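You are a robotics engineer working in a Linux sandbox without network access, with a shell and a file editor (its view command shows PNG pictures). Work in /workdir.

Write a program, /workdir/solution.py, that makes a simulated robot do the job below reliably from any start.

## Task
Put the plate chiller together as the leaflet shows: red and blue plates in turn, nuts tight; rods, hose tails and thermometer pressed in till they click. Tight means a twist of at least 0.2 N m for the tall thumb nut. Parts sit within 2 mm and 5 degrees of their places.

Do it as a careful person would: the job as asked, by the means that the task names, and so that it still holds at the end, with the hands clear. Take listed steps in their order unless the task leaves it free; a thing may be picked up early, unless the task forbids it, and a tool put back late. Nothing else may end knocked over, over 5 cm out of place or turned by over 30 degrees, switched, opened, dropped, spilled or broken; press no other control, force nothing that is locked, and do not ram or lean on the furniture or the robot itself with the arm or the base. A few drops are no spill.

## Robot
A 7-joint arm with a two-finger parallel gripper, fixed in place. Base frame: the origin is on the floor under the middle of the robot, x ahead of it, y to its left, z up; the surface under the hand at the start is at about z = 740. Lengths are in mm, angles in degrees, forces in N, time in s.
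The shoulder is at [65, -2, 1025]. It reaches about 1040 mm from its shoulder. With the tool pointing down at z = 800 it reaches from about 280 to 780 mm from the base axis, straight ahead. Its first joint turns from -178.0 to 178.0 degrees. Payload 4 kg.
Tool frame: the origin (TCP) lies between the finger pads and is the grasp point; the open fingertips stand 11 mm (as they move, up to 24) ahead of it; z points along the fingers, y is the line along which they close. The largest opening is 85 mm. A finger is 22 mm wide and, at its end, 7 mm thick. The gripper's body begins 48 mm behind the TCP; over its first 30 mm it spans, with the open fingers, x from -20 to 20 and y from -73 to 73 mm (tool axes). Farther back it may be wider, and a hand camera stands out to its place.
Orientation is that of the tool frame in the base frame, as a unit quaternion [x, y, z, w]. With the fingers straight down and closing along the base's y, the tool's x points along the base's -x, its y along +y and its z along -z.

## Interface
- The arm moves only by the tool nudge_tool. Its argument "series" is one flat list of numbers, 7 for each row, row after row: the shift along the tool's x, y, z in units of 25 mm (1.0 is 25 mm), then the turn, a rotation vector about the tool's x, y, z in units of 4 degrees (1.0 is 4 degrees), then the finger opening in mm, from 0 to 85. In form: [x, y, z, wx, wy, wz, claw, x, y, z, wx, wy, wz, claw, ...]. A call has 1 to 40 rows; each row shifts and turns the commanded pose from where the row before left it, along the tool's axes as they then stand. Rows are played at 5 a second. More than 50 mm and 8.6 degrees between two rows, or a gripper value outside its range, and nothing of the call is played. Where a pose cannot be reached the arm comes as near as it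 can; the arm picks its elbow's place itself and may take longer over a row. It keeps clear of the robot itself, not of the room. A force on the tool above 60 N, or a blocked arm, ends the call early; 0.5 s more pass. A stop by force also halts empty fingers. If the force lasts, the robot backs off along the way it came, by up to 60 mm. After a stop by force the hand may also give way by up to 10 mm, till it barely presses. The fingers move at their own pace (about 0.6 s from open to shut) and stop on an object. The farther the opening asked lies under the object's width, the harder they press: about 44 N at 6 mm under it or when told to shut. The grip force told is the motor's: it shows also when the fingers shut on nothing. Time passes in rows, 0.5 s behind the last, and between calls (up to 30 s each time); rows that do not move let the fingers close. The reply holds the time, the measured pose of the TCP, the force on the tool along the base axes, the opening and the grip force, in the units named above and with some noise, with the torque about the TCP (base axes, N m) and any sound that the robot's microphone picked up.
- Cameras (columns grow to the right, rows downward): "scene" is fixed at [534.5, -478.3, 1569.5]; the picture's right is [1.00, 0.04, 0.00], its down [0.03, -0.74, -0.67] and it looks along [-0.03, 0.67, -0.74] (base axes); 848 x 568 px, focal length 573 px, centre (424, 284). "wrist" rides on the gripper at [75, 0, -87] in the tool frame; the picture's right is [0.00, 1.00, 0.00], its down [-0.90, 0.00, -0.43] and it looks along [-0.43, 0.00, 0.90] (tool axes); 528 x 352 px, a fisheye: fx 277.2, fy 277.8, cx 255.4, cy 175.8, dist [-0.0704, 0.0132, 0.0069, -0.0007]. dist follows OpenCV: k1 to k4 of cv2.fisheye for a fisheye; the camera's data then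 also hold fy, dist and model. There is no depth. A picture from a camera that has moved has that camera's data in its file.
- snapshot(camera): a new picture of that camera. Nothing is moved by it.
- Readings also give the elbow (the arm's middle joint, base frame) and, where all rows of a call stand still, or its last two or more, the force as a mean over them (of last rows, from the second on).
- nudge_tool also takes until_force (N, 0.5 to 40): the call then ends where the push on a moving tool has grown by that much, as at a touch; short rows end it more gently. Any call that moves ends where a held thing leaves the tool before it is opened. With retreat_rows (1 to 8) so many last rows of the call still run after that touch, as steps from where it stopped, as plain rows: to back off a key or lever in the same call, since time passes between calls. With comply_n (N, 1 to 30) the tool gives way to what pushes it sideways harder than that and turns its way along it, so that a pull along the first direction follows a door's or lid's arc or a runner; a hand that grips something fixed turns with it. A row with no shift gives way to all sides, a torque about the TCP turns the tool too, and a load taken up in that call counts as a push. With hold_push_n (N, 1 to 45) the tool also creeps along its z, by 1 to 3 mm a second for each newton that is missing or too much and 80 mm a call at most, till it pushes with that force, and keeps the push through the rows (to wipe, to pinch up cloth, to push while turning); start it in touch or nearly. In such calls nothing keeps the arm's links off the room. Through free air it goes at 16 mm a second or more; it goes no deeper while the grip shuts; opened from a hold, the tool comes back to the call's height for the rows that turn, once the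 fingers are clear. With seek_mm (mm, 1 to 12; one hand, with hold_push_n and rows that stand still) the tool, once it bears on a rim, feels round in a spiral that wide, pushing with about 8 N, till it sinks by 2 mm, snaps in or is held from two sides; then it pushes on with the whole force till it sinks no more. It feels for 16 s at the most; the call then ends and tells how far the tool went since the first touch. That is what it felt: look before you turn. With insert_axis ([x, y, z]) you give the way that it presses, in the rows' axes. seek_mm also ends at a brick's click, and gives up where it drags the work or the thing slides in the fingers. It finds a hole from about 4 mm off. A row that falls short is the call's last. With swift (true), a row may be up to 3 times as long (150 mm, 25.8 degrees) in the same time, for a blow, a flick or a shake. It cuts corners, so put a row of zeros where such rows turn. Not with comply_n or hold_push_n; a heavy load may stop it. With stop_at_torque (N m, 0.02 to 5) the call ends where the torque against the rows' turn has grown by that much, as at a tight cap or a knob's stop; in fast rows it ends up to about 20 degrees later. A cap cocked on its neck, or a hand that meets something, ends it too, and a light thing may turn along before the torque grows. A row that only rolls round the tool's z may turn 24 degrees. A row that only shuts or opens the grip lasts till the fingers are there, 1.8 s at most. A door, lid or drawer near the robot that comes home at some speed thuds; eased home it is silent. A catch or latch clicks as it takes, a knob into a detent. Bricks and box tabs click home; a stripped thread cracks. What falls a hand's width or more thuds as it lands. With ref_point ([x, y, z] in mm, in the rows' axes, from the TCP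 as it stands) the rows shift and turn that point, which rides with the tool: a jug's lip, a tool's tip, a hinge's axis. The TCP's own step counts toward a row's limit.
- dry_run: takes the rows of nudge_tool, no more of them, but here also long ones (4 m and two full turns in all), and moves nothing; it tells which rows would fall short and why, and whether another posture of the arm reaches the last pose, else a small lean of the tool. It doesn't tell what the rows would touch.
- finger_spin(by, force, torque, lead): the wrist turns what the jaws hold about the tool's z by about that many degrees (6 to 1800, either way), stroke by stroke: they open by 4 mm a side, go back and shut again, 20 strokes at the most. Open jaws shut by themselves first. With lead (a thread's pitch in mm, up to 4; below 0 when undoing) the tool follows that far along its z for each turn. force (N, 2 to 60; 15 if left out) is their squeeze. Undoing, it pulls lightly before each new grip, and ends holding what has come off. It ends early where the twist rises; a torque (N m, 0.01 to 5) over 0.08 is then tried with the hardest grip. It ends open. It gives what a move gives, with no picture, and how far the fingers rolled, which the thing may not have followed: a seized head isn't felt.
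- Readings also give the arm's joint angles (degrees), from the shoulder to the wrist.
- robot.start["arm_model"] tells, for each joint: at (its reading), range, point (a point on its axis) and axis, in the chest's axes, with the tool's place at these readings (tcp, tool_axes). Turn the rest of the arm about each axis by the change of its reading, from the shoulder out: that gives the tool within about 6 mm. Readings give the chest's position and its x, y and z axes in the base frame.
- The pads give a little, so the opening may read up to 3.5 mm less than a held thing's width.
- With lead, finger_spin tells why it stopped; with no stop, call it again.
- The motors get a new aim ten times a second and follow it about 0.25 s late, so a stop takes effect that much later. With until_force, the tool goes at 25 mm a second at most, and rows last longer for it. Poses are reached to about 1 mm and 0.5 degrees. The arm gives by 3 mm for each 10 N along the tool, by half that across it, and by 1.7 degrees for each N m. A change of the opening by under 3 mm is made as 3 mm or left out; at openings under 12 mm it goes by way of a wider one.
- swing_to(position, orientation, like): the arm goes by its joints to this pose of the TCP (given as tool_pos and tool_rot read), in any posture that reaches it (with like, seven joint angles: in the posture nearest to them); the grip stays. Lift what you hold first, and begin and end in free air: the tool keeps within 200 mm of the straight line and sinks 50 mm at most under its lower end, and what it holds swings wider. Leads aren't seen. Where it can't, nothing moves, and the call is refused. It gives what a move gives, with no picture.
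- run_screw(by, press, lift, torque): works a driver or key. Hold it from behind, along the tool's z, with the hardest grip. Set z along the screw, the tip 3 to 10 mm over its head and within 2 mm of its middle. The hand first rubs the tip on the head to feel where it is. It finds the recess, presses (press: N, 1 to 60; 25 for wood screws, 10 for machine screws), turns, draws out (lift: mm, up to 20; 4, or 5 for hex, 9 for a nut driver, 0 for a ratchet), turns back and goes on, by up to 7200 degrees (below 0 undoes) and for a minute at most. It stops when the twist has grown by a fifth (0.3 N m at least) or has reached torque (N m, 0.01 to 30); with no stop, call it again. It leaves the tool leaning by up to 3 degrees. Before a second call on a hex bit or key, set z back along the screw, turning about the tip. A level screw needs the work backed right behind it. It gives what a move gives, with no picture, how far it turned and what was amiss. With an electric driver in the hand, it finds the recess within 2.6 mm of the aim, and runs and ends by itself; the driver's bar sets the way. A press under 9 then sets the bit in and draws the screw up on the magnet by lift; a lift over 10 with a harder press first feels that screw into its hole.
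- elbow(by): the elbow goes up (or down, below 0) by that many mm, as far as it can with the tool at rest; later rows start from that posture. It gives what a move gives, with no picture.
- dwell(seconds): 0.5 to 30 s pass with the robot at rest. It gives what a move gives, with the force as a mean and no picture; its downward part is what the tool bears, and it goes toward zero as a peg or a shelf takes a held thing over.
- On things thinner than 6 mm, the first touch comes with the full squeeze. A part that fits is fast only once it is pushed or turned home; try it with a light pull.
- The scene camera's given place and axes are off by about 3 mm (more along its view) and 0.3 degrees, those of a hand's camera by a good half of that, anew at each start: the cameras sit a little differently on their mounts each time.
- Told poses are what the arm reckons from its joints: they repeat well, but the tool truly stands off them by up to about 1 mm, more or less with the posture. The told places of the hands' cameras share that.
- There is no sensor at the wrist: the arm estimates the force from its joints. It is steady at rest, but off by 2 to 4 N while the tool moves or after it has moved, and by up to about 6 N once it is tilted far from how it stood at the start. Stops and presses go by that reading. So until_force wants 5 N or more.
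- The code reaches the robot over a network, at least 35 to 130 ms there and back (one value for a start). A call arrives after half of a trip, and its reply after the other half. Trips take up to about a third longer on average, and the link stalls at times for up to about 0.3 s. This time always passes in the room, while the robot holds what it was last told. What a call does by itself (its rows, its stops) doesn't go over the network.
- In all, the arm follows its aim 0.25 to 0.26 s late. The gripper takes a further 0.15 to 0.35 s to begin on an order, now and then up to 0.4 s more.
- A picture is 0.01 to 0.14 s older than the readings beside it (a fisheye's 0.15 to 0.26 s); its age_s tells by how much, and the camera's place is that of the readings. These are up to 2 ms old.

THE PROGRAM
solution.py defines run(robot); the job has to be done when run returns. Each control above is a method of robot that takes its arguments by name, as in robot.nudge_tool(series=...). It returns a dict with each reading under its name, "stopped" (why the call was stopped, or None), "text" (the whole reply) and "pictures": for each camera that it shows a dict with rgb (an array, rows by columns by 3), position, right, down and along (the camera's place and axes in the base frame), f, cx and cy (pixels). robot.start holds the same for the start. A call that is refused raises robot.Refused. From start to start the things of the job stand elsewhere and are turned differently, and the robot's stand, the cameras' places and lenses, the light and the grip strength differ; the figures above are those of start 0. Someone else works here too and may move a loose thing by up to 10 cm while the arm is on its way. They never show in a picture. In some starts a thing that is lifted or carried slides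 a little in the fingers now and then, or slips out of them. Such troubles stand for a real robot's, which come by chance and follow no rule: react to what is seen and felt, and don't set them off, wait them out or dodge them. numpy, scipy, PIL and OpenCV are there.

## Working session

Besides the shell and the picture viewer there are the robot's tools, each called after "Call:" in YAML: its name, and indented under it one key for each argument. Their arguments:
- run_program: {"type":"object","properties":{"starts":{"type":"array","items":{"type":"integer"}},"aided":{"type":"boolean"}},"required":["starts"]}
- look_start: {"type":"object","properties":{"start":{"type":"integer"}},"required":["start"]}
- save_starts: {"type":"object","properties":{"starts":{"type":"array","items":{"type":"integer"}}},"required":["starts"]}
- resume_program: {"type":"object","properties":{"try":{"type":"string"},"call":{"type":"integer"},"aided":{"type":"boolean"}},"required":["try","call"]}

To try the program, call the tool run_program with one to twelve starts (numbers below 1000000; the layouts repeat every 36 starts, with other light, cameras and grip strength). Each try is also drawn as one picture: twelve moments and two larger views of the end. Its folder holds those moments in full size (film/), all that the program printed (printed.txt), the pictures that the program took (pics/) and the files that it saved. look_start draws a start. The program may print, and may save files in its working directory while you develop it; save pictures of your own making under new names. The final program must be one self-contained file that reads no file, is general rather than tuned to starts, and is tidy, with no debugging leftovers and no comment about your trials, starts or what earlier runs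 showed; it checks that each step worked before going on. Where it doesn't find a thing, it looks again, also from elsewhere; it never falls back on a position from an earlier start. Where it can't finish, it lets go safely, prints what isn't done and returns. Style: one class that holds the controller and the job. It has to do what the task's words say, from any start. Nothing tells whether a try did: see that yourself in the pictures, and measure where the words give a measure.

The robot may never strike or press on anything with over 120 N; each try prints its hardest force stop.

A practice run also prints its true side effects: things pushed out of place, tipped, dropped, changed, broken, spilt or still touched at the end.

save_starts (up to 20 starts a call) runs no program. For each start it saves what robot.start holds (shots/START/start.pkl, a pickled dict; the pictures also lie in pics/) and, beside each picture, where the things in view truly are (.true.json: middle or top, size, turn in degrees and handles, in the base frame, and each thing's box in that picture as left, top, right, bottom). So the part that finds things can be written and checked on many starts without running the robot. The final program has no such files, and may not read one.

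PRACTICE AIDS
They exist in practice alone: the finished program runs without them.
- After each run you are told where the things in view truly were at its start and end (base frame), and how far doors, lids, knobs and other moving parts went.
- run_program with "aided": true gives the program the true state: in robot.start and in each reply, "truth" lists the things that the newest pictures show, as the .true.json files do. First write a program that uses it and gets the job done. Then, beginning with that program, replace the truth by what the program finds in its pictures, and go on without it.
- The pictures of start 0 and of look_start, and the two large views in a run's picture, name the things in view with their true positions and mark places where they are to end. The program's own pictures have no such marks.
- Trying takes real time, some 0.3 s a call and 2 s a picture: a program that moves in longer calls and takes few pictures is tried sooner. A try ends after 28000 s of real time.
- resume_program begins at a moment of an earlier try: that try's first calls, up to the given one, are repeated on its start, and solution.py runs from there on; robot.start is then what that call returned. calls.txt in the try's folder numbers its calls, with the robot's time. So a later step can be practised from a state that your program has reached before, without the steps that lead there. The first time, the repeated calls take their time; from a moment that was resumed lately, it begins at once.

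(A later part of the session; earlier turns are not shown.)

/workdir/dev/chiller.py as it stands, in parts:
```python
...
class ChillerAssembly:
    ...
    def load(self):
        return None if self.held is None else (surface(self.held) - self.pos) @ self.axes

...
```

```bash
cd /workdir; cat dev/src/50_grip.py
```

```text
    # ---- Gripping

    def rated(self, part, pos, axes, width, cost, give=4.0):
        """The grip at that pose with the opening to come with, or None where there is no room or reach for it."""
        joints = self.posture(pos, axes) if axes[2, 2] < -0.49 else None
        if joints is None or gap(hand_points(pos, axes, width + 1), part).min() < -1.5:
            return None
        ignore = [part] + [other for other in self.parts if other.kind == 'rack' and part.kind == 'plate']
        need = 1.5 + 1.5 * part.misses
        for spare in (3.5,) if width == END_GRIPS['plate'][0] else (16, 9, 7):
            room = self.room(pos, axes, width + spare, ignore=ignore)
            if room > need:
                room = min([room, self.room(pos, axes, width, ignore=ignore)]
                           + [self.room(pos - back * axes[:, 2], axes, width + spare, ignore=ignore) for back in (20, 45, 70)])
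            if room > need:
                cost += 0.6 * max(0, 10 - room) + 0.5 * (16 - spare)
                cost += abs(joints[6]) / 50 + abs(joints[4]) / 40 + max(0, 30 - joints[5]) / 8
                return SimpleNamespace(pos=pos, axes=axes, width=width, opening=width + spare, give=give, cost=cost)
        return None

    def end_grips(self, part):
        """Grips from the part's upper end, with which it can be put in its place; the best first."""
        width, deepest, shallowest, most = END_GRIPS[part.kind]
        slanted = [(slant, 0) for slant in (-8, 8, -16, 16) if abs(slant) <= most]
        shifted = [(0, shift) for shift in (-8, 8, -16, 16) if part.kind == 'plate']
        grips = []
        for ways in ([(0, 0)], slanted + shifted) if part.axes[2, 2] > 0.3 else ():
            for turned, (slant, shift) in product(range(0, 360, 180 if part.kind == 'plate' else 15), ways):
                axes = part.axes @ facing(turned, slant)
                for tips in np.arange(deepest, shallowest + 0.1, 2):
                    pos = point_of(part, shift, 0, tips + 8) - axes[:, 2] * (fingertip(width) - 8)
                    cost = tips - deepest + abs(slant + shift) / 4 + (part.kind == 'cover') * abs(wrap(turned, 180)) / 5
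                    grip = self.rated(part, pos, axes, width, cost)
                    if grip is not None:
                        grips.append(grip)
                        break
            if grips:
                break
        return sorted(grips, key=lambda grip: grip.cost)

    def side_grips(self, part, least_slant=0):
        """Grips across a round part that close level, with the fingers upright or leaning; the best first."""
        level = abs(part.axes[2, 2]) > 0.98
        yaws = range(0, 360, 30) if level else heading(part.axes[:, 2]) + np.array([0, 180])
        leans = (-50, -45, -30, 0, 30, 45, 55, 60) if level else range(-50, 61, 5)
        grips, lowest = [], surface(part)[:, 2].min()
        for (rank, (width, along)), yaw, lean in product(enumerate(SIDE_GRIPS[part.kind][:2]), yaws, leans):
            place, axes = point_of(part, 0, 0, along), facing(yaw, lean)
            if abs(slant_in(axes, part)) < least_slant:
                continue
            sin, cos = np.sin(np.radians(abs(lean))), np.cos(np.radians(lean))
            deepest = min(place[2] - lowest - 1.8, width / 2 + 3, 17)
            for depth in np.geomspace(deepest, min(0.7 * deepest, 2.5), 3):
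                across = max(0, 11 - depth / (sin + cos)) * min(1, abs(lean) / 30)
                pos = place - axes @ [-np.sign(lean) * across, 0, fingertip(width) - (depth - (11 - across) * sin) / cos]
                grip = self.rated(part, pos, axes, width, abs(lean) / 10 + 2 * (deepest - depth) + 5 * rank)
                if grip is not None:
                    grips.append(grip)
                    break
        return sorted(grips, key=lambda grip: grip.cost)

    def cramped_grips(self, part):
        """Steep grips on a part that lies close to other things, the best first; also along a tail, by its collar's crown."""
        grips, lowest = [], surface(part)[:, 2].min()
        for flip, lean, x in product((0, 180), (0, -12, 12), (0, -4, 4, -8, 8)):
            for (width, along), y in product(SIDE_GRIPS[part.kind], (0, -2, 2)):
                place, axes = point_of(part, 0, 0, along), facing(heading(part.axes[:, 2]) + flip, lean)
                depth = min(place[2] - lowest - 1.8, width / 2 + 3, 17) - (11 + x * np.sign(lean)) * abs(lean) / 57
                cost = abs(x) / 3 + abs(y) + abs(lean) / 5 + abs(along - 21) / 10
                pos = place - axes @ [x, y, fingertip(width) - depth]
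                grips.append(self.rated(part, pos, axes, width, cost))
            if part.kind == 'tail':
                axes = part.axes @ turn([90, 0, 0])
                axes = turn(axes[:, 1] * (lean + np.degrees(np.arctan2(-axes[2, 0], -axes[2, 2])))) @ axes @ yawed(flip)
                pos = point_of(part, 0, 0, 20) - axes @ [0.75 * x, 0, fingertip(16) + 5.5]
                grips.append(self.rated(part, pos, axes, 16, 3 + abs(x) / 4 + abs(lean) / 5))
        return sorted(filter(None, grips), key=lambda grip: grip.cost)

    def rough_grips(self, part):
        """Steep grips that close on a small part from any side, and may turn it; the best first."""
        grips, points = [], surface(part)
        for yaw, lean, shift, depth in product(range(0, 360, 15), (0, -15, 15), (0, -8, 8), (4, -8)):
            axes = facing(yaw, lean)
            tips = centre(part) + axes @ [shift, 0, depth]
            x, y, z = ((points - tips) @ axes).T
            between = y[(abs(x) < 11) & (z < -2)]
            if len(between) > 6 and np.ptp(between) < 55:
                width, pos = np.ptp(between), tips + axes[:, 1] * (between.min() + between.max()) / 2
                cost = abs(lean) / 5 + abs(shift) / 3 + width / 5 - depth
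                grips.append(self.rated(part, pos - fingertip(width) * axes[:, 2], axes, width, cost, width - 1))
        return sorted(filter(None, grips), key=lambda grip: grip.cost)

    def face_grips(self, plate):
        """Grips on the faces of a plate that stands on edge, the best first."""
        down, grips = -plate.axes[:, 1] * np.sign(plate.axes[2, 1]), []
        for side, shift, depth in product((1, -1), (0, -12, 12), (16, 10)):
            axes = np.stack([side * np.cross(plate.axes[:, 2], down), side * plate.axes[:, 2], down], 1)
            pos = point_of(plate, shift, 0, 2) + down * (depth - 28 - fingertip(4))
            grips.append(self.rated(plate, pos, axes, 4, abs(shift) / 4 + 16 - depth))
        return sorted(filter(None, grips), key=lambda grip: grip.cost)

    def working_grips(self, part):
        """Grips with which the part can be put in its place, the best first; a lying rod is taken aslant."""
        grips = self.end_grips(part)
        if part.kind == 'rod' and not grips:
            return self.side_grips(part, 128)
        return grips

    def take(self, part, grip):
        """Comes up to the part, looks once more from close by, grips it and lifts it."""
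        way = grip.axes[:, 2]
        local = (surface(part) - grip.pos) @ grip.axes
        back = fingertip(grip.width) - local[abs(local[:, 0]) < 25, 2].min() + 12
        on_part = (grip.pos - part.pos) @ part.axes, part.axes.T @ grip.axes
        by_edges = grip.width == END_GRIPS['plate'][0]
        wide = 66 if by_edges else grip.opening
        self.travel(self.within_reach(grip.pos - way * (back + 22), grip.axes), grip.axes, wide)
        short = self.feel(self.within_reach(grip.pos - way * back, grip.axes))
        edge_on = part.kind == 'plate' and not by_edges
        if short > 3 or not (edge_on or self.confirm(part, self.look())):
            part.seen = False
            raise RuntimeError(f'the {name_of(part.kind, part.colour)} is not where it was')
        pos, axes = point_of(part, *on_part[0]), part.axes @ on_part[1]
        self.move(pos - way * (back - 4), axes)
        if by_edges:
            self.feel(pos + max(0, 751.5 - pos[2] + fingertip(grip.width)) * UP)
            self.jaws(grip.opening)
        under = hand_points(pos, axes, grip.width)[:, 2].min() - surface(part)[:, 2].min()
        flat = part.kind in ('plate', 'rod') and 0 < under < 3
        short = self.feel(pos - 5 * UP, 5.0, 3.0) - 5 if flat else self.feel(pos)
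        if short > (9 if by_edges and not flat else 3):
            part.seen, part.misses = False, part.misses + 1
            raise RuntimeError(f'the fingers met something beside the {name_of(part.kind, part.colour)}')
        self.jaws(0)
        if not -grip.give < self.opening - grip.width < 2.5:
            part.seen, part.misses = False, part.misses + 1
            self.jaws(grip.opening)
            raise RuntimeError(f'the fingers missed the {name_of(part.kind, part.colour)}')
        self.centre_in_jaws(part, pos)
        part.misses = part.searches = 0
        self.move(*self.eased(self.aim + 20 * UP, self.aim_axes), step=10)

    def centre_in_jaws(self, part, hub):
        """The closing jaws bring that point of the part to their middle, and the part square to their pads."""
        across = self.axes[:, 1]
        axis = part.axes[:, 2 if part.kind != 'plate' or abs(part.axes[:, 2] @ across) > 0.7 else 1]
        if abs(axis @ across) > 0.7:
            square = np.cross(axis, across) * np.sign(axis @ across)
        else:
            square, hub = np.cross(across, axis) * (axis @ across), part.pos + axis * ((hub - part.pos) @ axis)
        rotation = turn(np.degrees(square))
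        part.pos = hub + rotation @ (part.pos - hub) - across * ((hub - self.pos) @ across)
        part.axes = rotation @ part.axes
        self.hold(part)

    def free_spots(self, part):
        """Bare places on the table where the arm works well, the nearest to the part first."""
        spots = self.shoulder * [1, 1, 0] + np.array(list(product(range(-700, 701, 25), range(-700, 701, 25), [TABLE + 6])))
        out = np.hypot(*(spots - self.shoulder)[:, :2].T)
        spots = spots[(out > 300) & (out < 660)]
        border = np.float32(self.table_outline)
        spots = spots[[cv2.pointPolygonTest(border, (float(x), float(y)), True) > 70 for x, y, _ in spots]]
        for other in self.parts:
            if other is not part:
                spots = spots[gap(spots, other) > (70 if other.kind == 'leaflet' else 38)]
            if other.kind == 'leaflet':
                spots = spots[(spots - other.pos) @ other.axes[:, 1] < 0]
        return sorted(spots, key=lambda spot: level_distance(spot, part.pos))[:120]

    def turning_ways(self, part):
        """Grips, each with a tilt of the tool at which to set the part down again; the best first."""
        def kept(grips):
            return [(grip.cost + 20, grip, np.degrees(np.arcsin(grip.axes[2, 0]))) for grip in grips[:3]]

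        if part.kind == 'plate':
            return [(grip, [42 * np.sign(part.axes[:, 2] @ grip.axes[:, 1]), 0, 0]) for grip in self.face_grips(part)]
        grips, ways = self.side_grips(part), kept(self.cramped_grips(part)) if part.axes[2, 2] > -0.98 else []
        for rank, tilt in enumerate(SET_DOWN_TILTS[part.kind]):
            tilting = [(grip.cost + abs(lean) / 10 + 18 * rank, grip, lean)
                       for grip, side in product(grips, (1, -1) if tilt else (1,))
                       for lean in [wrap(side * (180 - tilt) - slant_in(grip.axes, part))] if -50.5 < lean < 60.5]
            for width in {grip.width for grip in grips}:
                ways += sorted((way for way in tilting if way[1].width == width), key=lambda way: way[0])[:5]
        ways = sorted(ways or kept(self.rough_grips(part)), key=lambda way: way[0])
        return [(grip, [0, lean, 0]) for _, grip, lean in ways]

    def set_down_poses(self, part, grip, tilt, spots):
        """The tool's poses, with room and reach, from which the part is let go on the table; each with the part's pose."""
        at, held_axes = (part.pos - grip.pos) @ grip.axes, grip.axes.T @ part.axes
        load = (surface(part) - grip.pos) @ grip.axes
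        for spot, turned in product(spots, (0, 30, -30, 60, -60, 90, -90, 135, -135, 180)):
            axes = facing(heading(grip.axes[:, 0]) + turned) @ turn(tilt)
            trial = resting(part.kind, spot, axes @ held_axes, TABLE, part.colour)
            pos = trial.pos - axes @ at
            fall = max(0, TABLE + 1.3 - hand_points(pos, axes, grip.width)[:, 2].min())
            if fall > (0.5 if trial.axes[2, 2] > 0.9 else 7):
                return
            pos = pos + fall * UP
            joints = self.posture(pos, axes)
            if joints is not None and joints[3] < 128 and all(
                    self.room(pos + shift, axes, grip.width + 16, load) > (25 if part.kind == 'plate' else 10)
                    for shift in (0, 25 * UP, -40 * axes[:, 2])):
                yield pos, axes, at_rest(trial)

    def plan_turn(self, part):
        """A grip, and a pose to set the part down from, after which it is easier to take by its upper end; or None."""
        ways, spots, plans = self.turning_ways(part), self.free_spots(part), []
        others, self.parts = self.parts, [other for other in self.parts if other is not part]
        try:
            for grip, tilt in ways:
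                for pos, axes, trial in islice(self.set_down_poses(part, grip, tilt, spots), 20):
                    plans.append((grip, pos, axes))
                    if part.kind == 'plate' or self.end_grips(trial):
                        return plans[-1]
                    if part.kind != 'thermometer' and trial.axes[2, 2] > -0.5 and self.side_grips(trial, 128):
                        return plans[-1]
        finally:
            self.parts = others
        return plans[0] if plans else None

    def turn_round(self, part, grip, pos, axes):
        """Sets a part down elsewhere or stands it up, to grip it anew."""
        self.take(part, grip)
        self.travel(self.within_reach(pos + 24 * UP, axes), axes, floor=TABLE + 20)
        self.set_down(pos)

    def set_down(self, pos):
        part, width = self.held, self.opening
        self.feel(pos - 3 * UP, 5.0, 3.0)
        self.move(self.pos + 0.3 * UP)
        self.jaws(width + 16)
        self.move(self.within_reach(self.aim - 40 * self.aim_axes[:, 2], self.aim_axes), step=15)
        lies = at_rest(part)
        part.seen = angle_between(lies.axes[:, 2], part.axes[:, 2]) < 4
        part.pos, part.axes = lies.pos, lies.axes

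    def draw_in(self, plates):
        """Slides plates that are out of reach along their rack, while the other plates still weigh the rack down."""
        def lacking(plate):
            return next((length for length in range(0, 300, 6)
                         if level_distance(plate.pos + length * inwards(plate), self.shoulder) < 718), 0)

        def inwards(plate):
            return plate.axes[:, 1] * np.sign(plate.axes[:, 1] @ (self.shoulder - plate.pos))

        far = [plate for plate in plates if level_distance(plate.pos, self.shoulder) > 722]
        for plate in sorted(far, key=lacking):
            way = inwards(plate)
            ahead = [(other.pos - plate.pos) @ way - RACK_PITCH for other in plates
                     if (other.pos - plate.pos) @ way > 20 and abs((other.pos - plate.pos) @ plate.axes[:, 0]) < 170]
            length = min([max(map(lacking, far))] + ahead)
            if length > min(lacking(plate), 30) - 1:
                self.slide(plate, way, length)

    def slide(self, plate, way, length):
        """Pulls a plate along by its far edge, with fingers that lean outwards and rise a little."""
        if not self.confirm(plate, self.look_at(plate.pos)):
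            plate.seen = False
            raise RuntimeError('the gasket plate is not where it was')
        ignore = [plate] + [part for part in self.parts if part.kind == 'rack' or part.kind == 'plate']
        for lean, side in product((15, 22, 29, 36, 42), (1, -1)):
            axes = facing(heading(-side * way), side * lean)
            touch = plate.pos - way * (28 + 5 * np.tan(np.radians(lean))) - 2.5 * UP - axes @ [-11 * side, 0, fingertip(60)]
            stops = [touch - 6 * way + 30 * UP, touch - 6 * way, touch + length * way + 2 * UP]
            if all(self.posture(pos, axes) is not None and self.room(pos, axes, 60, ignore=ignore) > 5 for pos in stops):
                self.travel(stops[0], axes, 60)
                if self.feel(stops[1]) < 3:
                    plate.pos = plate.pos + way * max(0, length - self.feel(stops[2], 10.0, 5.0))
                self.move(self.aim - 4 * way + 8 * UP)
                self.move(self.aim + 30 * UP)
                return

    def loose(self, kind, colour):
        """The parts of that kind that are still to be fitted, looked for again where their place is in doubt."""
        parts = [part for part in self.parts if part.kind == kind and colour in (None, part.colour) and not part.fixed]
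        for part in parts:
            if not part.seen:
                self.search(part)
        return parts

    def fetch(self, kind, colour):
        """Ends with such a part in the hand, held so that it can be put in its place; what lies on the chiller first."""
        def order(part):
            out = level_distance(part.pos, self.shoulder)
            return gap(surface(part) * [1, 1, 0] + (TABLE + 5) * UP, self.base).min() > 0, part is not turned, \
                -out if kind == 'plate' else out

        turned = None
        for _ in range(6):
            loose = sorted(self.loose(kind, colour), key=order)
            if not loose:
                self.find_missing(kind, colour)
                continue
            if kind == 'plate':
                self.draw_in(loose)
            for group in (loose[:1], loose) if not order(loose[0])[0] else (loose,):
                for part in group:
                    for grip in self.working_grips(part):
                        return self.take(part, grip)
                turned, plan = next(((part, plan) for part in group if kind != 'cover'
                                     for plan in [self.plan_turn(part)] if plan), (None, None))
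                if plan:
                    self.turn_round(turned, *plan)
                    break
            else:
                loose[0].seen, loose[0].misses = False, 0
                raise RuntimeError(f'there is no way to grip the {name_of(kind, loose[0].colour)}')
        raise RuntimeError(f'no {name_of(kind, colour)} could be taken')

    def find_missing(self, kind, colour):
        """Looks over the whole table, and on top of things, for a part that has not been seen yet."""
        for _, tint, count in (entry for entry in KIT if entry[0] == kind and colour in (None, entry[1])):
            if sum(part.kind == kind and part.colour == tint for part in self.parts) < count:
                part = resting(kind, (self.block or self.base).pos, np.eye(3), TABLE - 60, tint)
                part.seen = False
                return self.search(part)
```

```bash
cd /workdir; grep -n -A60 "install ('nut'" runs/017_start37/log.txt | cut -c1-230 | head -90; ls runs | awk -F_ '{print $1}' | uniq -c; ls /workdir /workdir/dev
```

```text
235: 458.6  install ('nut', None)
236- 458.6    take thumb nut [472.6 189.8 740. ] y0.0 t0.0 m0.66 lean 0 open 42 cost 0.1
237- 463.9     travel: [472.2 189.2 825.2] e[-0.4 -0.6  0.4] j[ 25. -21.  25.]
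238- 465.5     feel: short 0.6 at [472.5 189.4 803.4] e[-0.1 -0.4  0.6] ()
239- 466.6     confirm: #42 True thumb nut [470.7 190.1 740. ] y0.0 t0.0 m0.59
240- 469.4     feel: short -0.3 at [470.6 189.1 766.5] e[-0.1 -1.  -0.3] ()
241- 471.7    take: open 25.1 F45 at [ 0.5 -0.  27.2]
242- 474.4     travel: [461.7 387.6 868.4] e[-0.1 -0.4  0.2] j[ 17. -13.  31.]
243- 475.5     sight_hold: #43 at [ 0.5 -0.  26.8] m0.39 tilt 0.0
244- 475.5      confirm: #43 True base [400.5 389.2 740. ] y135.3 t0.0 m0.60
245- 477.6    line_up: miss [ -0.1   0.3 -22.1]
246- 479.8    feel: short 1.8 at [462.2 387.1 831.9] e[ 1.2 -0.8  1.8] (6.0, 3.0)
247- 483.6      confirm: #44 True base [400.8 389.4 740. ] y135.5 t0.0 m0.58
248- 483.6    lies_right: True d[-0.1  0.5  0.5] thumb nut [461.5 388.9 805.8] y-44.5 t0.0 m0.59
249- 483.6  install: done cpu 32 wall 1004
250- 485.2   travel: [461.9 388.3 866. ] e[ 0.3 -0.2  0. ] j[ 13. -10.  39.]
251- 486.3    confirm: #45 True base [401.2 389.3 740. ] y135.7 t0.0 m0.56
252- 488.8   feel: short 0.0 at [461.5 387.9 841.6] e[-0.5 -0.7  0. ] ()
253- 500.1   twist  (-106)-0.02 (290)0.09 | 0.00 [462.5 386.1 838.4] j [  69. -114.]
254- 514.1   twist  (-260)-0.10 (290)0.03 | 0.03 [461.8 386.9 838.4] j [  70. -145.]
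255- 528.4   twist  (-290)0.16 (290)0.11 | 0.13 [462.5 387.2 838.3] j [  76. -143.]
256- 542.6   twist  (-288)-0.02 (290)0.34 | 0.08 [462.  386.9 838.1] j [  78. -144.]
257- 557.2   twist  (-289)-0.01 (290)0.17 | 0.03 [462.3 386.9 838.4] j [  74. -146.]
258- 571.7   twist  (-291)0.09 (290)0.02 | 0.13 [462.  387.  838.5] j [  78. -143.]
259- 592.2   twist  (-288)0.24 0.15 0.04 0.06 -0.08 0.18 0.04 0.17 -0.01 0.17 0.11 -0.08 0.16 | -0.18 [462.7 386.7 838.6] j [  91. -139.]
260- 607.9   twist  (-284)0.06 0.26 0.32 0.23 0.09 0.27 0.14 0.46 0.64 | 0.12 [462.1 388.  840.4] j [ 72. -53.]
261- 608.9  tighten: 2220 deg
262: 608.9  install ('nut', None)
263- 608.9    take thumb nut [513.1 401.3 740. ] y0.0 t0.0 m0.53 lean 0 open 42 cost 0.8
264- 614.4      swing: [ 44.4  40.7   1.   74.4  -0.8  64.9 -91.8]
265- 619.2     travel: [513.2 401.4 824.8] e[ 0.1  0.1 -0. ] j[-16.  14. -21.]
266- 620.8     feel: short -0.5 at [513.4 401.1 802.3] e[ 0.3 -0.2 -0.5] ()
267- 621.9     confirm: #46 True thumb nut [512.6 401.9 740. ] y0.0 t0.0 m0.48
268- 624.7     feel: short -0.2 at [512.7 401.9 766.6] e[ 0.1  0.  -0.2] ()
269- 627.2    take: open 25.1 F45 at [-0.1 -0.  26.3]
270- 630.1     travel: [339.9 390.3 867. ] e[-0.5  0.1 -0.3] j[-27.  20.  -6.]
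271- 631.2     sight_hold: #47 at [-0.1 -0.  26.3] m0.41 tilt 0.1
272- 631.2      confirm: #47 True base [400.4 390.5 740. ] y135.7 t0.0 m0.44
273- 633.2    line_up: miss [ -0.9   0.1 -21.7]
274- 635.4         > [340.4 391.2 835.8] F [-2.1, -0.9, 1.8] g 25.1 ['stopped in row 8: touch']
275- 635.4    feel: short 6.2 at [340.4 391.2 835.8] e[0.5 0.  6.2] (6.0, 3.0)
276- 638.6      confirm: #48 True base [400.3 390.9 740. ] y135.6 t0.0 m0.45
277- 638.6    lies_right: True d[ 0.5 -0.2  0.7] thumb nut [340.  391.5 806. ] y-44.4 t0.0 m0.50
278- 638.6  install: done cpu 34 wall 1585
279- 641.9    swing: [53.5 31.7 -1.1 91.8  0.5 56.9 11. ]
280- 643.6   travel: [339.5 391.2 866.2] e[ 0.  -0.4  0.2] j[ 3. -2. -4.]
281- 644.7    confirm: #49 True base [400.1 390.4 740. ] y135.7 t0.0 m0.44
282- 647.2   feel: short -0.3 at [339.1 390.8 841.3] e[-0.2 -0.3 -0.3] ()
283- 658.9   twist  (-149)-0.04 (290)0.09 | 0.08 [340.5 387.8 840.7] j [  68. -102.]
284- 671.6   twist  (-247)0.08 (290)0.12 | 0.04 [339.7 389.2 840.1] j [  80. -139.]
285- 684.9   twist  (-284)-0.02 (290)0.09 | 0.03 [339.7 389.3 840.9] j [  80. -145.]
286- 698.4   twist  (-290)0.09 (290)0.02 | 0.01 [339.6 389.6 840.7] j [  84. -143.]
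287- 711.5   twist  (-288)-0.04 (290)0.03 | 0.08 [339.1 391.2 840.3] j [  81. -146.]
288- 724.5   twist  (-291)0.09 (290)0.09 | 0.11 [339.1 391.2 840.2] j [  80. -145.]
289- 744.1   twist  (-290)-0.05 0.09 0.01 0.16 0.02 0.11 -0.08 0.11 0.11 0.07 0.12 0.00 0.00 | 0.01 [340.1 389.2 840.4] j [  95. -138.]
290- 764.2   twist  (-283)0.00 -0.03 -0.02 0.04 -0.13 0.15 -0.05 0.16 -0.10 0.13 0.06 0.15 0.21 | 0.16 [340.5 389.5 840.8] j [  96. -143.]
291- 784.2   twist  (-288)-0.01 0.22 -0.03 -0.02 0.15 0.09 0.20 0.07 0.05 0.05 0.13 0.03 -0.01 | -0.01 [340.  389.1 840.3] j [  94. -144.]
292- 803.9   twist  (-288)0.02 0.06 0.01 0.03 -0.01 -0.05 0.11 0.07 0.14 0.07 0.02 0.09 0.08 | 0.07 [340.1 389.4 840.3] j [  97. -142.]
293- 823.6   twist  (-287)0.03 -0.01 0.16 0.10 0.05 0.00 0.03 0.02 0.02 0.06 0.05 0.00 0.06 | 0.01 [340.2 389.1 839.9] j [  96. -143.]
294- 843.3   twist  (-288)-0.03 -0.03 0.06 0.16 0.18 0.04 -0.03 0.10 0.04 0.01 0.10 0.01 0.02 | 0.09 [340.  389.1 840.6] j [  97. -143.]
295- 843.3   !! tighten a thumb nut does not get tight [340.  389.1 840.6] [  97.    74.1   96.6   98.4  -73.    93.4 -142.9]
296- 845.4    swing: [  96.7   68.7  100.1   94.1  -67.7   97.7 -144.6]
297- 848.0        > [339.  390.3 895.8] F [-2.7, 0.1, 0.7] g 34.3 ['out of reach, approached as far as the arm can: row 9 (row 9: joint 6, 7 at its end (1 is at the shoulder)']
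298- 848.7        > [339.5 388.7 895.6] F [-4.3, 1.3, 0.0] g 34.3 ['out of reach, approached as far as the arm can: row 1 (row 1: joint 6, 7 at its end (1 is at the shoulder)']
299- 855.4    swing: [  55.    29.9    1.    90.5   -0.5   59.8 -119.3]
300- 856.4   travel: [339.  390.4 865.4] e[-0.3 -0.7 -0.6] j[   1.   -1. -119.]
301- 857.5    confirm: #50 False base [400.1 390.4 740. ] y135.7 t0.0 m0.33
302- 864.9     travel: [493.3 315.  972.9] e[-0.   0.3  0.8] j[-28.  17.   1.]
303- 868.8      swing: [35.1 34.1 -1.1 73.   0.4 73.  13. ]
304- 871.3     travel: [311.8 472.6 972. ] e[-0.6  0.2 -0.1] j[ -4.   2. -14.]
305- 872.4    !! sight_chiller the base is not to be seen [312.2 472.4 971.7] [ 59.7  34.1  -3.5  73.1   1.9  72.9 -14. ]
306- 876.0   travel: [339.6 390.9 866.4] e[ 0.3 -0.2  0.4] j[ -2.   1. -14.]
307- 877.1    confirm: #53 True base [400.  390.3 740. ] y135.6 t0.0 m0.42
308- 879.8   feel: short -0.3 at [339.  391.2 841.3] e[-0.1  0.2 -0.3] ()
309- 901.5   twist  (-160)0.04 -0.07 0.05 -0.04 0.01 0.07 0.04 0.13 0.06 0.11 0.07 0.06 0.06 -0.03 0.09 0.06 | 0.07 [339.  388.5 840.9] j [ 105. -155.]
310- 921.8   twist  (-300)0.11 0.15 0.02 0.07 0.10 0.14 -0.02 0.03 0.06 0.00 0.13 -0.07 0.09 | 0.09 [339.7 389.  839.9] j [  95. -145.]
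311- 941.2   twist  (-290)0.04 -0.06 -0.02 0.06 0.10 0.00 0.21 0.03 0.01 0.07 -0.05 0.08 0.08 | 0.00 [340.2 389.3 840.6] j [  94. -144.]
312- 961.2   twist  (-289)0.09 0.16 0.02 0.02 -0.02 0.06 0.06 0.02 0.02 -0.03 0.01 0.07 0.17 | 0.09 [339.8 389.3 840.2] j [  93. -144.]
313- 980.9   twist  (-289)0.27 0.08 -0.04 0.14 -0.12 0.02 0.00 0.09 0.11 0.01 0.05 0.07 0.14 | 0.15 [339.5 388.9 840. ] j [  95. -142.]
314-1000.4   twist  (-287)0.14 -0.01 0.01 0.10 0.02 0.05 -0.09 0.16 0.24 0.04 0.01 0.05 0.06 | 0.04 [340.1 389.1 840.2] j [  95. -143.]
315-1020.4   twist  (-288)0.10 0.02 0.07 -0.06 0.03 0.23 0.14 0.07 0.15 0.13 0.00 0.01 0.15 | 0.16 [339.4 388.8 840.2] j [  95. -143.]
316-1040.3   twist  (-288)-0.10 -0.03 -0.02 0.17 0.15 -0.04 0.01 0.12 0.23 0.23 0.10 0.00 0.00 | -0.07 [339.6 389.2 840. ] j [  94. -143.]
317-1059.8   twist  (-288)0.07 0.16 -0.05 0.18 -0.05 -0.02 -0.03 -0.03 -0.01 -0.01 -0.10 0.17 0.02 | -0.02 [339.9 389.2 840.6] j [  97. -142.]
318-1079.3   twist  (-287)0.19 -0.05 0.06 0.01 0.00 -0.05 0.02 0.06 -0.01 0.03 -0.04 0.25 0.11 | 0.06 [340.1 389.3 840.6] j [  95. -144.]
319-1099.4   twist  (-289)-0.01 0.10 0.06 -0.04 -0.09 0.03 -0.08 0.00 0.06 0.06 0.04 0.05 -0.04 | 0.02 [340.1 389.6 840.8] j [  94. -144.]
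320-1119.2   twist  (-289)-0.08 -0.11 0.16 -0.05 0.07 -0.01 -0.06 0.03 -0.02 0.03 -0.02 0.05 -0.04 | -0.08 [339.6 389.1 840.4] j [  96. -142.]
321-1119.2   !! tighten a thumb nut does not get tight [339.6 389.1 840.4] [  96.8   74.1   96.5   98.1  -72.8   93.7 -142.1]
322-1121.9  END cpu 37
      1 003
      1 004
      1 005
      1 006
      1 007
      1 008
      1 009
      1 010
      4 011
     12 012
      6 013
      4 014
     12 015
     12 016
     12 017
/workdir:
dev
geo.py
mont.py
pics
rect.py
runs
shots
solution.py
start0
v

/workdir/dev:
__pycache__
ba.py
base.py
build.sh
cam.py
cases.py
chiller.py
core.py
ctl.py
devwrap.py
ed.py
found.pk
layouts.pk
mk.sh
off.py
plans.py
src
src_015
src_016
src_017
stock.py
vw.py
```

```bash
cd /workdir; ls v | head -80; for r in 008 009 010; do ls runs/${r}_*; done; grep -l twist runs/*/log.txt runs/*/printed.txt 2>/dev/null
```

```text
a.png
b.png
lay.png
m0.png
m1.png
m2.png
m3.png
m4.png
m5.png
r0.png
r1.png
calls.txt
film
film.png
pics
printed.txt
shots.pkl
solution.py
calls.txt
film
film.png
pics
printed.txt
shots.pkl
solution.py
calls.txt
film
film.png
pics
printed.txt
shots.pkl
solution.py
runs/014_start0/log.txt
runs/014_start13/log.txt
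runs/014_start21/log.txt
runs/017_start36/log.txt
runs/017_start37/log.txt
runs/017_start39/log.txt
runs/017_start40/log.txt
runs/017_start41/log.txt
runs/017_start43/log.txt
runs/017_start45/log.txt
runs/017_start46/log.txt
```

```bash
cd /workdir; cat start0/pics/000_scene.json | head -40; ls start0/pics; ls shots | head; python3 - <<'E'
import json
t=json.load(open('shots/0/pics/000_scene.true.json')) if __import__('os').path.exists('shots/0/pics/000_scene.true.json') else None
print(json.dumps(t)[:1500])
E
```

```text
{"position": [534.5, -478.3, 1569.5], "right": [0.9993, 0.038, 0.0], "down": [0.0282, -0.74, -0.672], "along": [-0.0256, 0.6715, -0.7405], "f": 572.8, "cx": 424.0, "cy": 284.0, "age_s": 0.055}000_scene.json
000_scene.png
000_wrist.json
000_wrist.png
0
1
10
11
12
13
14
15
16
17
{"time_s": 0.0, "things": [{"name": "chiller base", "centre": [504.0, 304.0, 782.0], "size": [200.0, 112.0, 83.0], "yaw": -47.0, "tilt": 0, "foot_top_z": [740.0, 823.0], "box": [369, 218, 478, 313]}, {"name": "red gasket plate", "centre": [126.0, 368.0, 756.0], "size": [182.0, 56.0, 4.0], "yaw": -51.0, "tilt": 0, "foot_top_z": [754.0, 758.0], "box": [210, 211, 271, 270]}, {"name": "red gasket plate", "centre": [193.0, 422.0, 756.0], "size": [182.0, 56.0, 4.0], "yaw": -51.0, "tilt": 0, "foot_top_z": [754.0, 758.0], "box": [247, 196, 309, 252]}, {"name": "red gasket plate", "centre": [260.0, 475.0, 756.0], "size": [182.0, 56.0, 4.0], "yaw": -51.0, "tilt": 0, "foot_top_z": [754.0, 758.0], "box": [282, 181, 345, 234]}, {"name": "red gasket plate", "centre": [327.0, 529.0, 756.0], "size": [182.0, 56.0, 4.0], "yaw": -51.0, "tilt": 0, "foot_top_z": [754.0, 758.0], "box": [316, 168, 379, 218]}, {"name": "blue gasket plate", "centre": [599.0, -122.0, 756.0], "size": [182.0, 56.0, 4.0], "yaw":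 -46.0, "tilt": 0, "foot_top_z": [754.0, 758.0], "box": [422, 424, 534, 536]}, {"name": "blue gasket plate", "centre": [661.0, -63.0, 756.0], "size": [182.0, 56.0, 4.0], "yaw": -46.0, "tilt": 0, "foot_top_z": [754.0, 758.0], "box": [462, 392, 573, 495]}, {"name": "blue gasket plate", "centre": [723.0, -4.0, 756.0], "size": [182.0, 56.0, 4.0], "yaw": -46.0, "tilt": 0, "foot_top_z": [754.0, 758.0], "box": [499, 363, 608, 457]}, {"name": "blue gasket plate", "centre": [786.0, 56.0, 756.0], "size": [1
```

```bash
cd /workdir; for f in runs/014_start0/log.txt runs/014_start13/log.txt runs/014_start21/log.txt; do echo == $f; grep -n "twist\|tighten\|install\|sight_cover\|lies_right\|!!" $f | cut -c1-220 | sed -n '/nut/,$p' | head -60; done
```

```text
== runs/014_start0/log.txt
230: 469.4  install ('nut', None)
249: 659.4     wring: True twist 0.57 j7 -71
250: 661.5    tighten: 1959 deg
251: 661.5  install: done cpu 33
252: 661.5  install ('nut', None)
272: 755.3     wring: False twist -0.05 j7 -36
274: 798.4     wring: False twist 0.03 j7 -28
276: 904.2     wring: False twist 0.03 j7 -164
278: 945.5     wring: False twist 0.14 j7 22
280: 985.5     wring: False twist 0.28 j7 54
282:1024.4     wring: False twist 0.00 j7 63
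284:1035.6     wring: True twist 0.48 j7 122
285:1037.7    tighten: 1982 deg
286:1037.7  install: done cpu 36
287:1037.7  install ('nut', None)
308:1133.9     wring: False twist 0.03 j7 -1
310:1288.5     wring: False twist 0.06 j7 -65
312:1327.6     wring: False twist -0.04 j7 55
314:1365.7     wring: True twist 0.53 j7 72
315:1367.8    tighten: 2103 deg
316:1367.8  install: done cpu 38
317:1367.8  install ('nut', None)
338:1518.3     wring: False twist 0.03 j7 40
340:1600.0     wring: False twist 0.11 j7 -160
342:1641.3     wring: False twist 0.22 j7 24
344:1675.1     wring: True twist 0.53 j7 69
345:1677.1    tighten: 2009 deg
346:1677.1  install: done cpu 40
353:1697.5   wring: True twist 0.57 j7 99
354:1699.6  tighten: 17 deg
361:1718.3   wring: True twist 0.49 j7 109
362:1720.4  tighten: 14 deg
369:1752.5   wring: True twist 0.49 j7 96
370:1755.4  tighten: 33 deg
383:1793.2   !! tighten the fingers do not get round the thumb nut [438.8 403.9 971.8] [51.4 36.4  9.  69.  -5.6 75.  -8.5]
== runs/014_start13/log.txt
245: 477.9  install ('nut', None)
263: 599.1     wring: False twist 0.01 j7 16
265: 708.9     wring: False twist 0.01 j7 21
267: 726.2     wring: True twist 0.39 j7 47
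268: 728.2    tighten: 2065 deg
269: 728.2  install: done cpu 30
270: 728.2  install ('nut', None)
290: 798.5     wring: False twist 0.04 j7 6
292: 934.1     wring: False twist 0.09 j7 -82
294: 972.9     wring: False twist 0.27 j7 -11
296: 985.1     wring: True twist 0.50 j7 115
297: 987.0    tighten: 1865 deg
298: 987.0  install: done cpu 32
299: 987.0  install ('nut', None)
320:1064.1     wring: False twist 0.04 j7 -54
322:1117.1     wring: False twist 0.19 j7 -14
324:1154.2     wring: False twist 0.11 j7 44
326:1255.5     wring: False twist -0.07 j7 -151
328:1293.5     wring: False twist 0.07 j7 -52
330:1315.4     wring: False twist 0.16 j7 88
332:1329.9     wring: False twist 0.13 j7 66
334:1345.9     wring: True twist 0.66 j7 116
335:1347.9    tighten: 2153 deg
336:1347.9  install: done cpu 35
337:1347.9  install ('nut', None)
358:1421.4     wring: False twist -0.02 j7 36
360:1503.5     wring: False twist 0.01 j7 -96
362:1548.6     wring: False twist 0.00 j7 -104
364:1640.8     wring: False twist 0.07 j7 -3
366:1677.3     wring: False twist 0.07 j7 48
368:1688.0     wring: False twist 0.12 j7 132
370:1701.3     wring: True twist 0.62 j7 121
371:1703.3    tighten: 1957 deg
372:1703.3  install: done cpu 38
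379:1720.9   wring: True twist 0.66 j7 121
380:1722.9  tighten: 17 deg
387:1740.9   wring: True twist 0.49 j7 116
388:1742.9  tighten: 22 deg
395:1762.7   wring: True twist 0.48 j7 105
396:1764.7  tighten: 35 deg
411:1809.1   !! tighten the fingers do not get round the thumb nut [477.7 379.6 972.3] [ 40.7  38.1  -2.6  65.7   1.5  76.3 -13.3]
== runs/014_start21/log.txt
273: 568.0  install ('nut', None)
279: 577.4     !! take the thumb nut is not where it was [396.1 128.8 802.7] [ 15.   30.5  -7.8 121.2   8.1  28.9 -13.7]
302: 773.9     wring: False twist 0.05 j7 -111
304: 816.7     wring: False twist 0.04 j7 2
306: 850.1     wring: True twist 0.42 j7 36
307: 852.2    tighten: 1988 deg
308: 852.2  install: done cpu 34
309: 852.2  install ('nut', None)
315: 864.0     !! take the thumb nut is not where it was [438.8 164.1 803. ] [ 32.4  34.4  12.7 112.1 -12.1  34.8  18.1]
339:1013.9     wring: False twist 0.08 j7 -46
341:1092.7     wring: False twist 0.06 j7 -95
343:1134.1     wring: False twist 0.06 j7 3
345:1172.0     wring: False twist 0.01 j7 44
347:1197.1     wring: True twist 0.36 j7 22
348:1199.2    tighten: 1873 deg
349:1199.2  install: done cpu 39
350:1199.2  install ('nut', None)
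369:1410.3     wring: False twist 0.10 j7 -152
371:1436.5     wring: False twist 0.14 j7 60
373:1453.7     wring: True twist 0.46 j7 109
374:1455.7    tighten: 2051 deg
375:1455.7  install: done cpu 41
376:1455.7  install ('nut', None)
382:1471.5     !! take the thumb nut is not where it was [639.3  70.5 803.2] [ 26.4  55.1  39.5  75.2 -36.2  62.3  17.5]
406:1653.8     wring: False twist -0.08 j7 -6
408:1717.2     wring: False twist 0.00 j7 -161
410:1751.3     wring: True twist 0.59 j7 42
411:1753.4    tighten: 1962 deg
412:1753.4  install: done cpu 44
419:1774.9   wring: True twist 0.49 j7 84
420:1777.0  tighten: 20 deg
427:1798.4   wring: True twist 0.42 j7 110
428:1800.5  tighten: 13 deg
435:1818.3   wring: True twist 0.35 j7 120
436:1820.4  tighten: 6 deg
443:1845.3   wring: True twist 0.53 j7 111
444:1847.5  tighten: 24 deg
445:1847.5  install ('tail', 'red')
456:1873.7     !! plan_turn there is no way to grip the red hose tail [ 566.1 -124.9  793.7] [-50.3  61.2 -14.7  87.1 -45.9  61.1 139.5]
457:1876.1     !! plan_turn there is no way to grip the red hose tail [ 565.8 -124.6  878.4] [-50.7  52.  -15.5  87.5 -44.8  66.7 132.2]
458:1877.3     !! plan_turn there is no way to grip the red hose tail [ 565.6 -125.2  893.6] [-50.8  50.5 -15.6  87.2 -44.5  67.9 130.8]
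459:1878.6     !! plan_turn there is no way to grip the red hose tail [ 565.7 -124.7  908.4] [-50.8  49.  -15.7  86.8 -44.4  69.2 129.4]
460:1879.7     !! plan_turn there is no way to grip the red hose tail [ 565.7 -124.6  923.3] [-50.3  47.4 -14.8  86.5 -44.9  70.8 128.5]
461:1881.0     !! plan_turn there is no way to grip the red hose tail [ 565.5 -124.5  938.5] [-50.4  46.  -14.9  86.  -44.7  72.  127. ]
462:1882.3     !! plan_turn there is no way to grip the red hose tail [ 566.3 -124.3  953.4] [-50.4  44.8 -15.1  85.2 -44.5  73.4 125.4]
463:1883.6     !! plan_turn there is no way to grip the red hose tail [ 565.8 -124.5  968. ] [-50.5  43.5 -15.2  84.5 -44.4  74.7 124. ]
464:1885.0   !! install a red hose tail could not be put in its place [ 565.5 -124.3  983.4] [-50.6  42.2 -15.3  83.7 -44.3  76.1 122.4]
```

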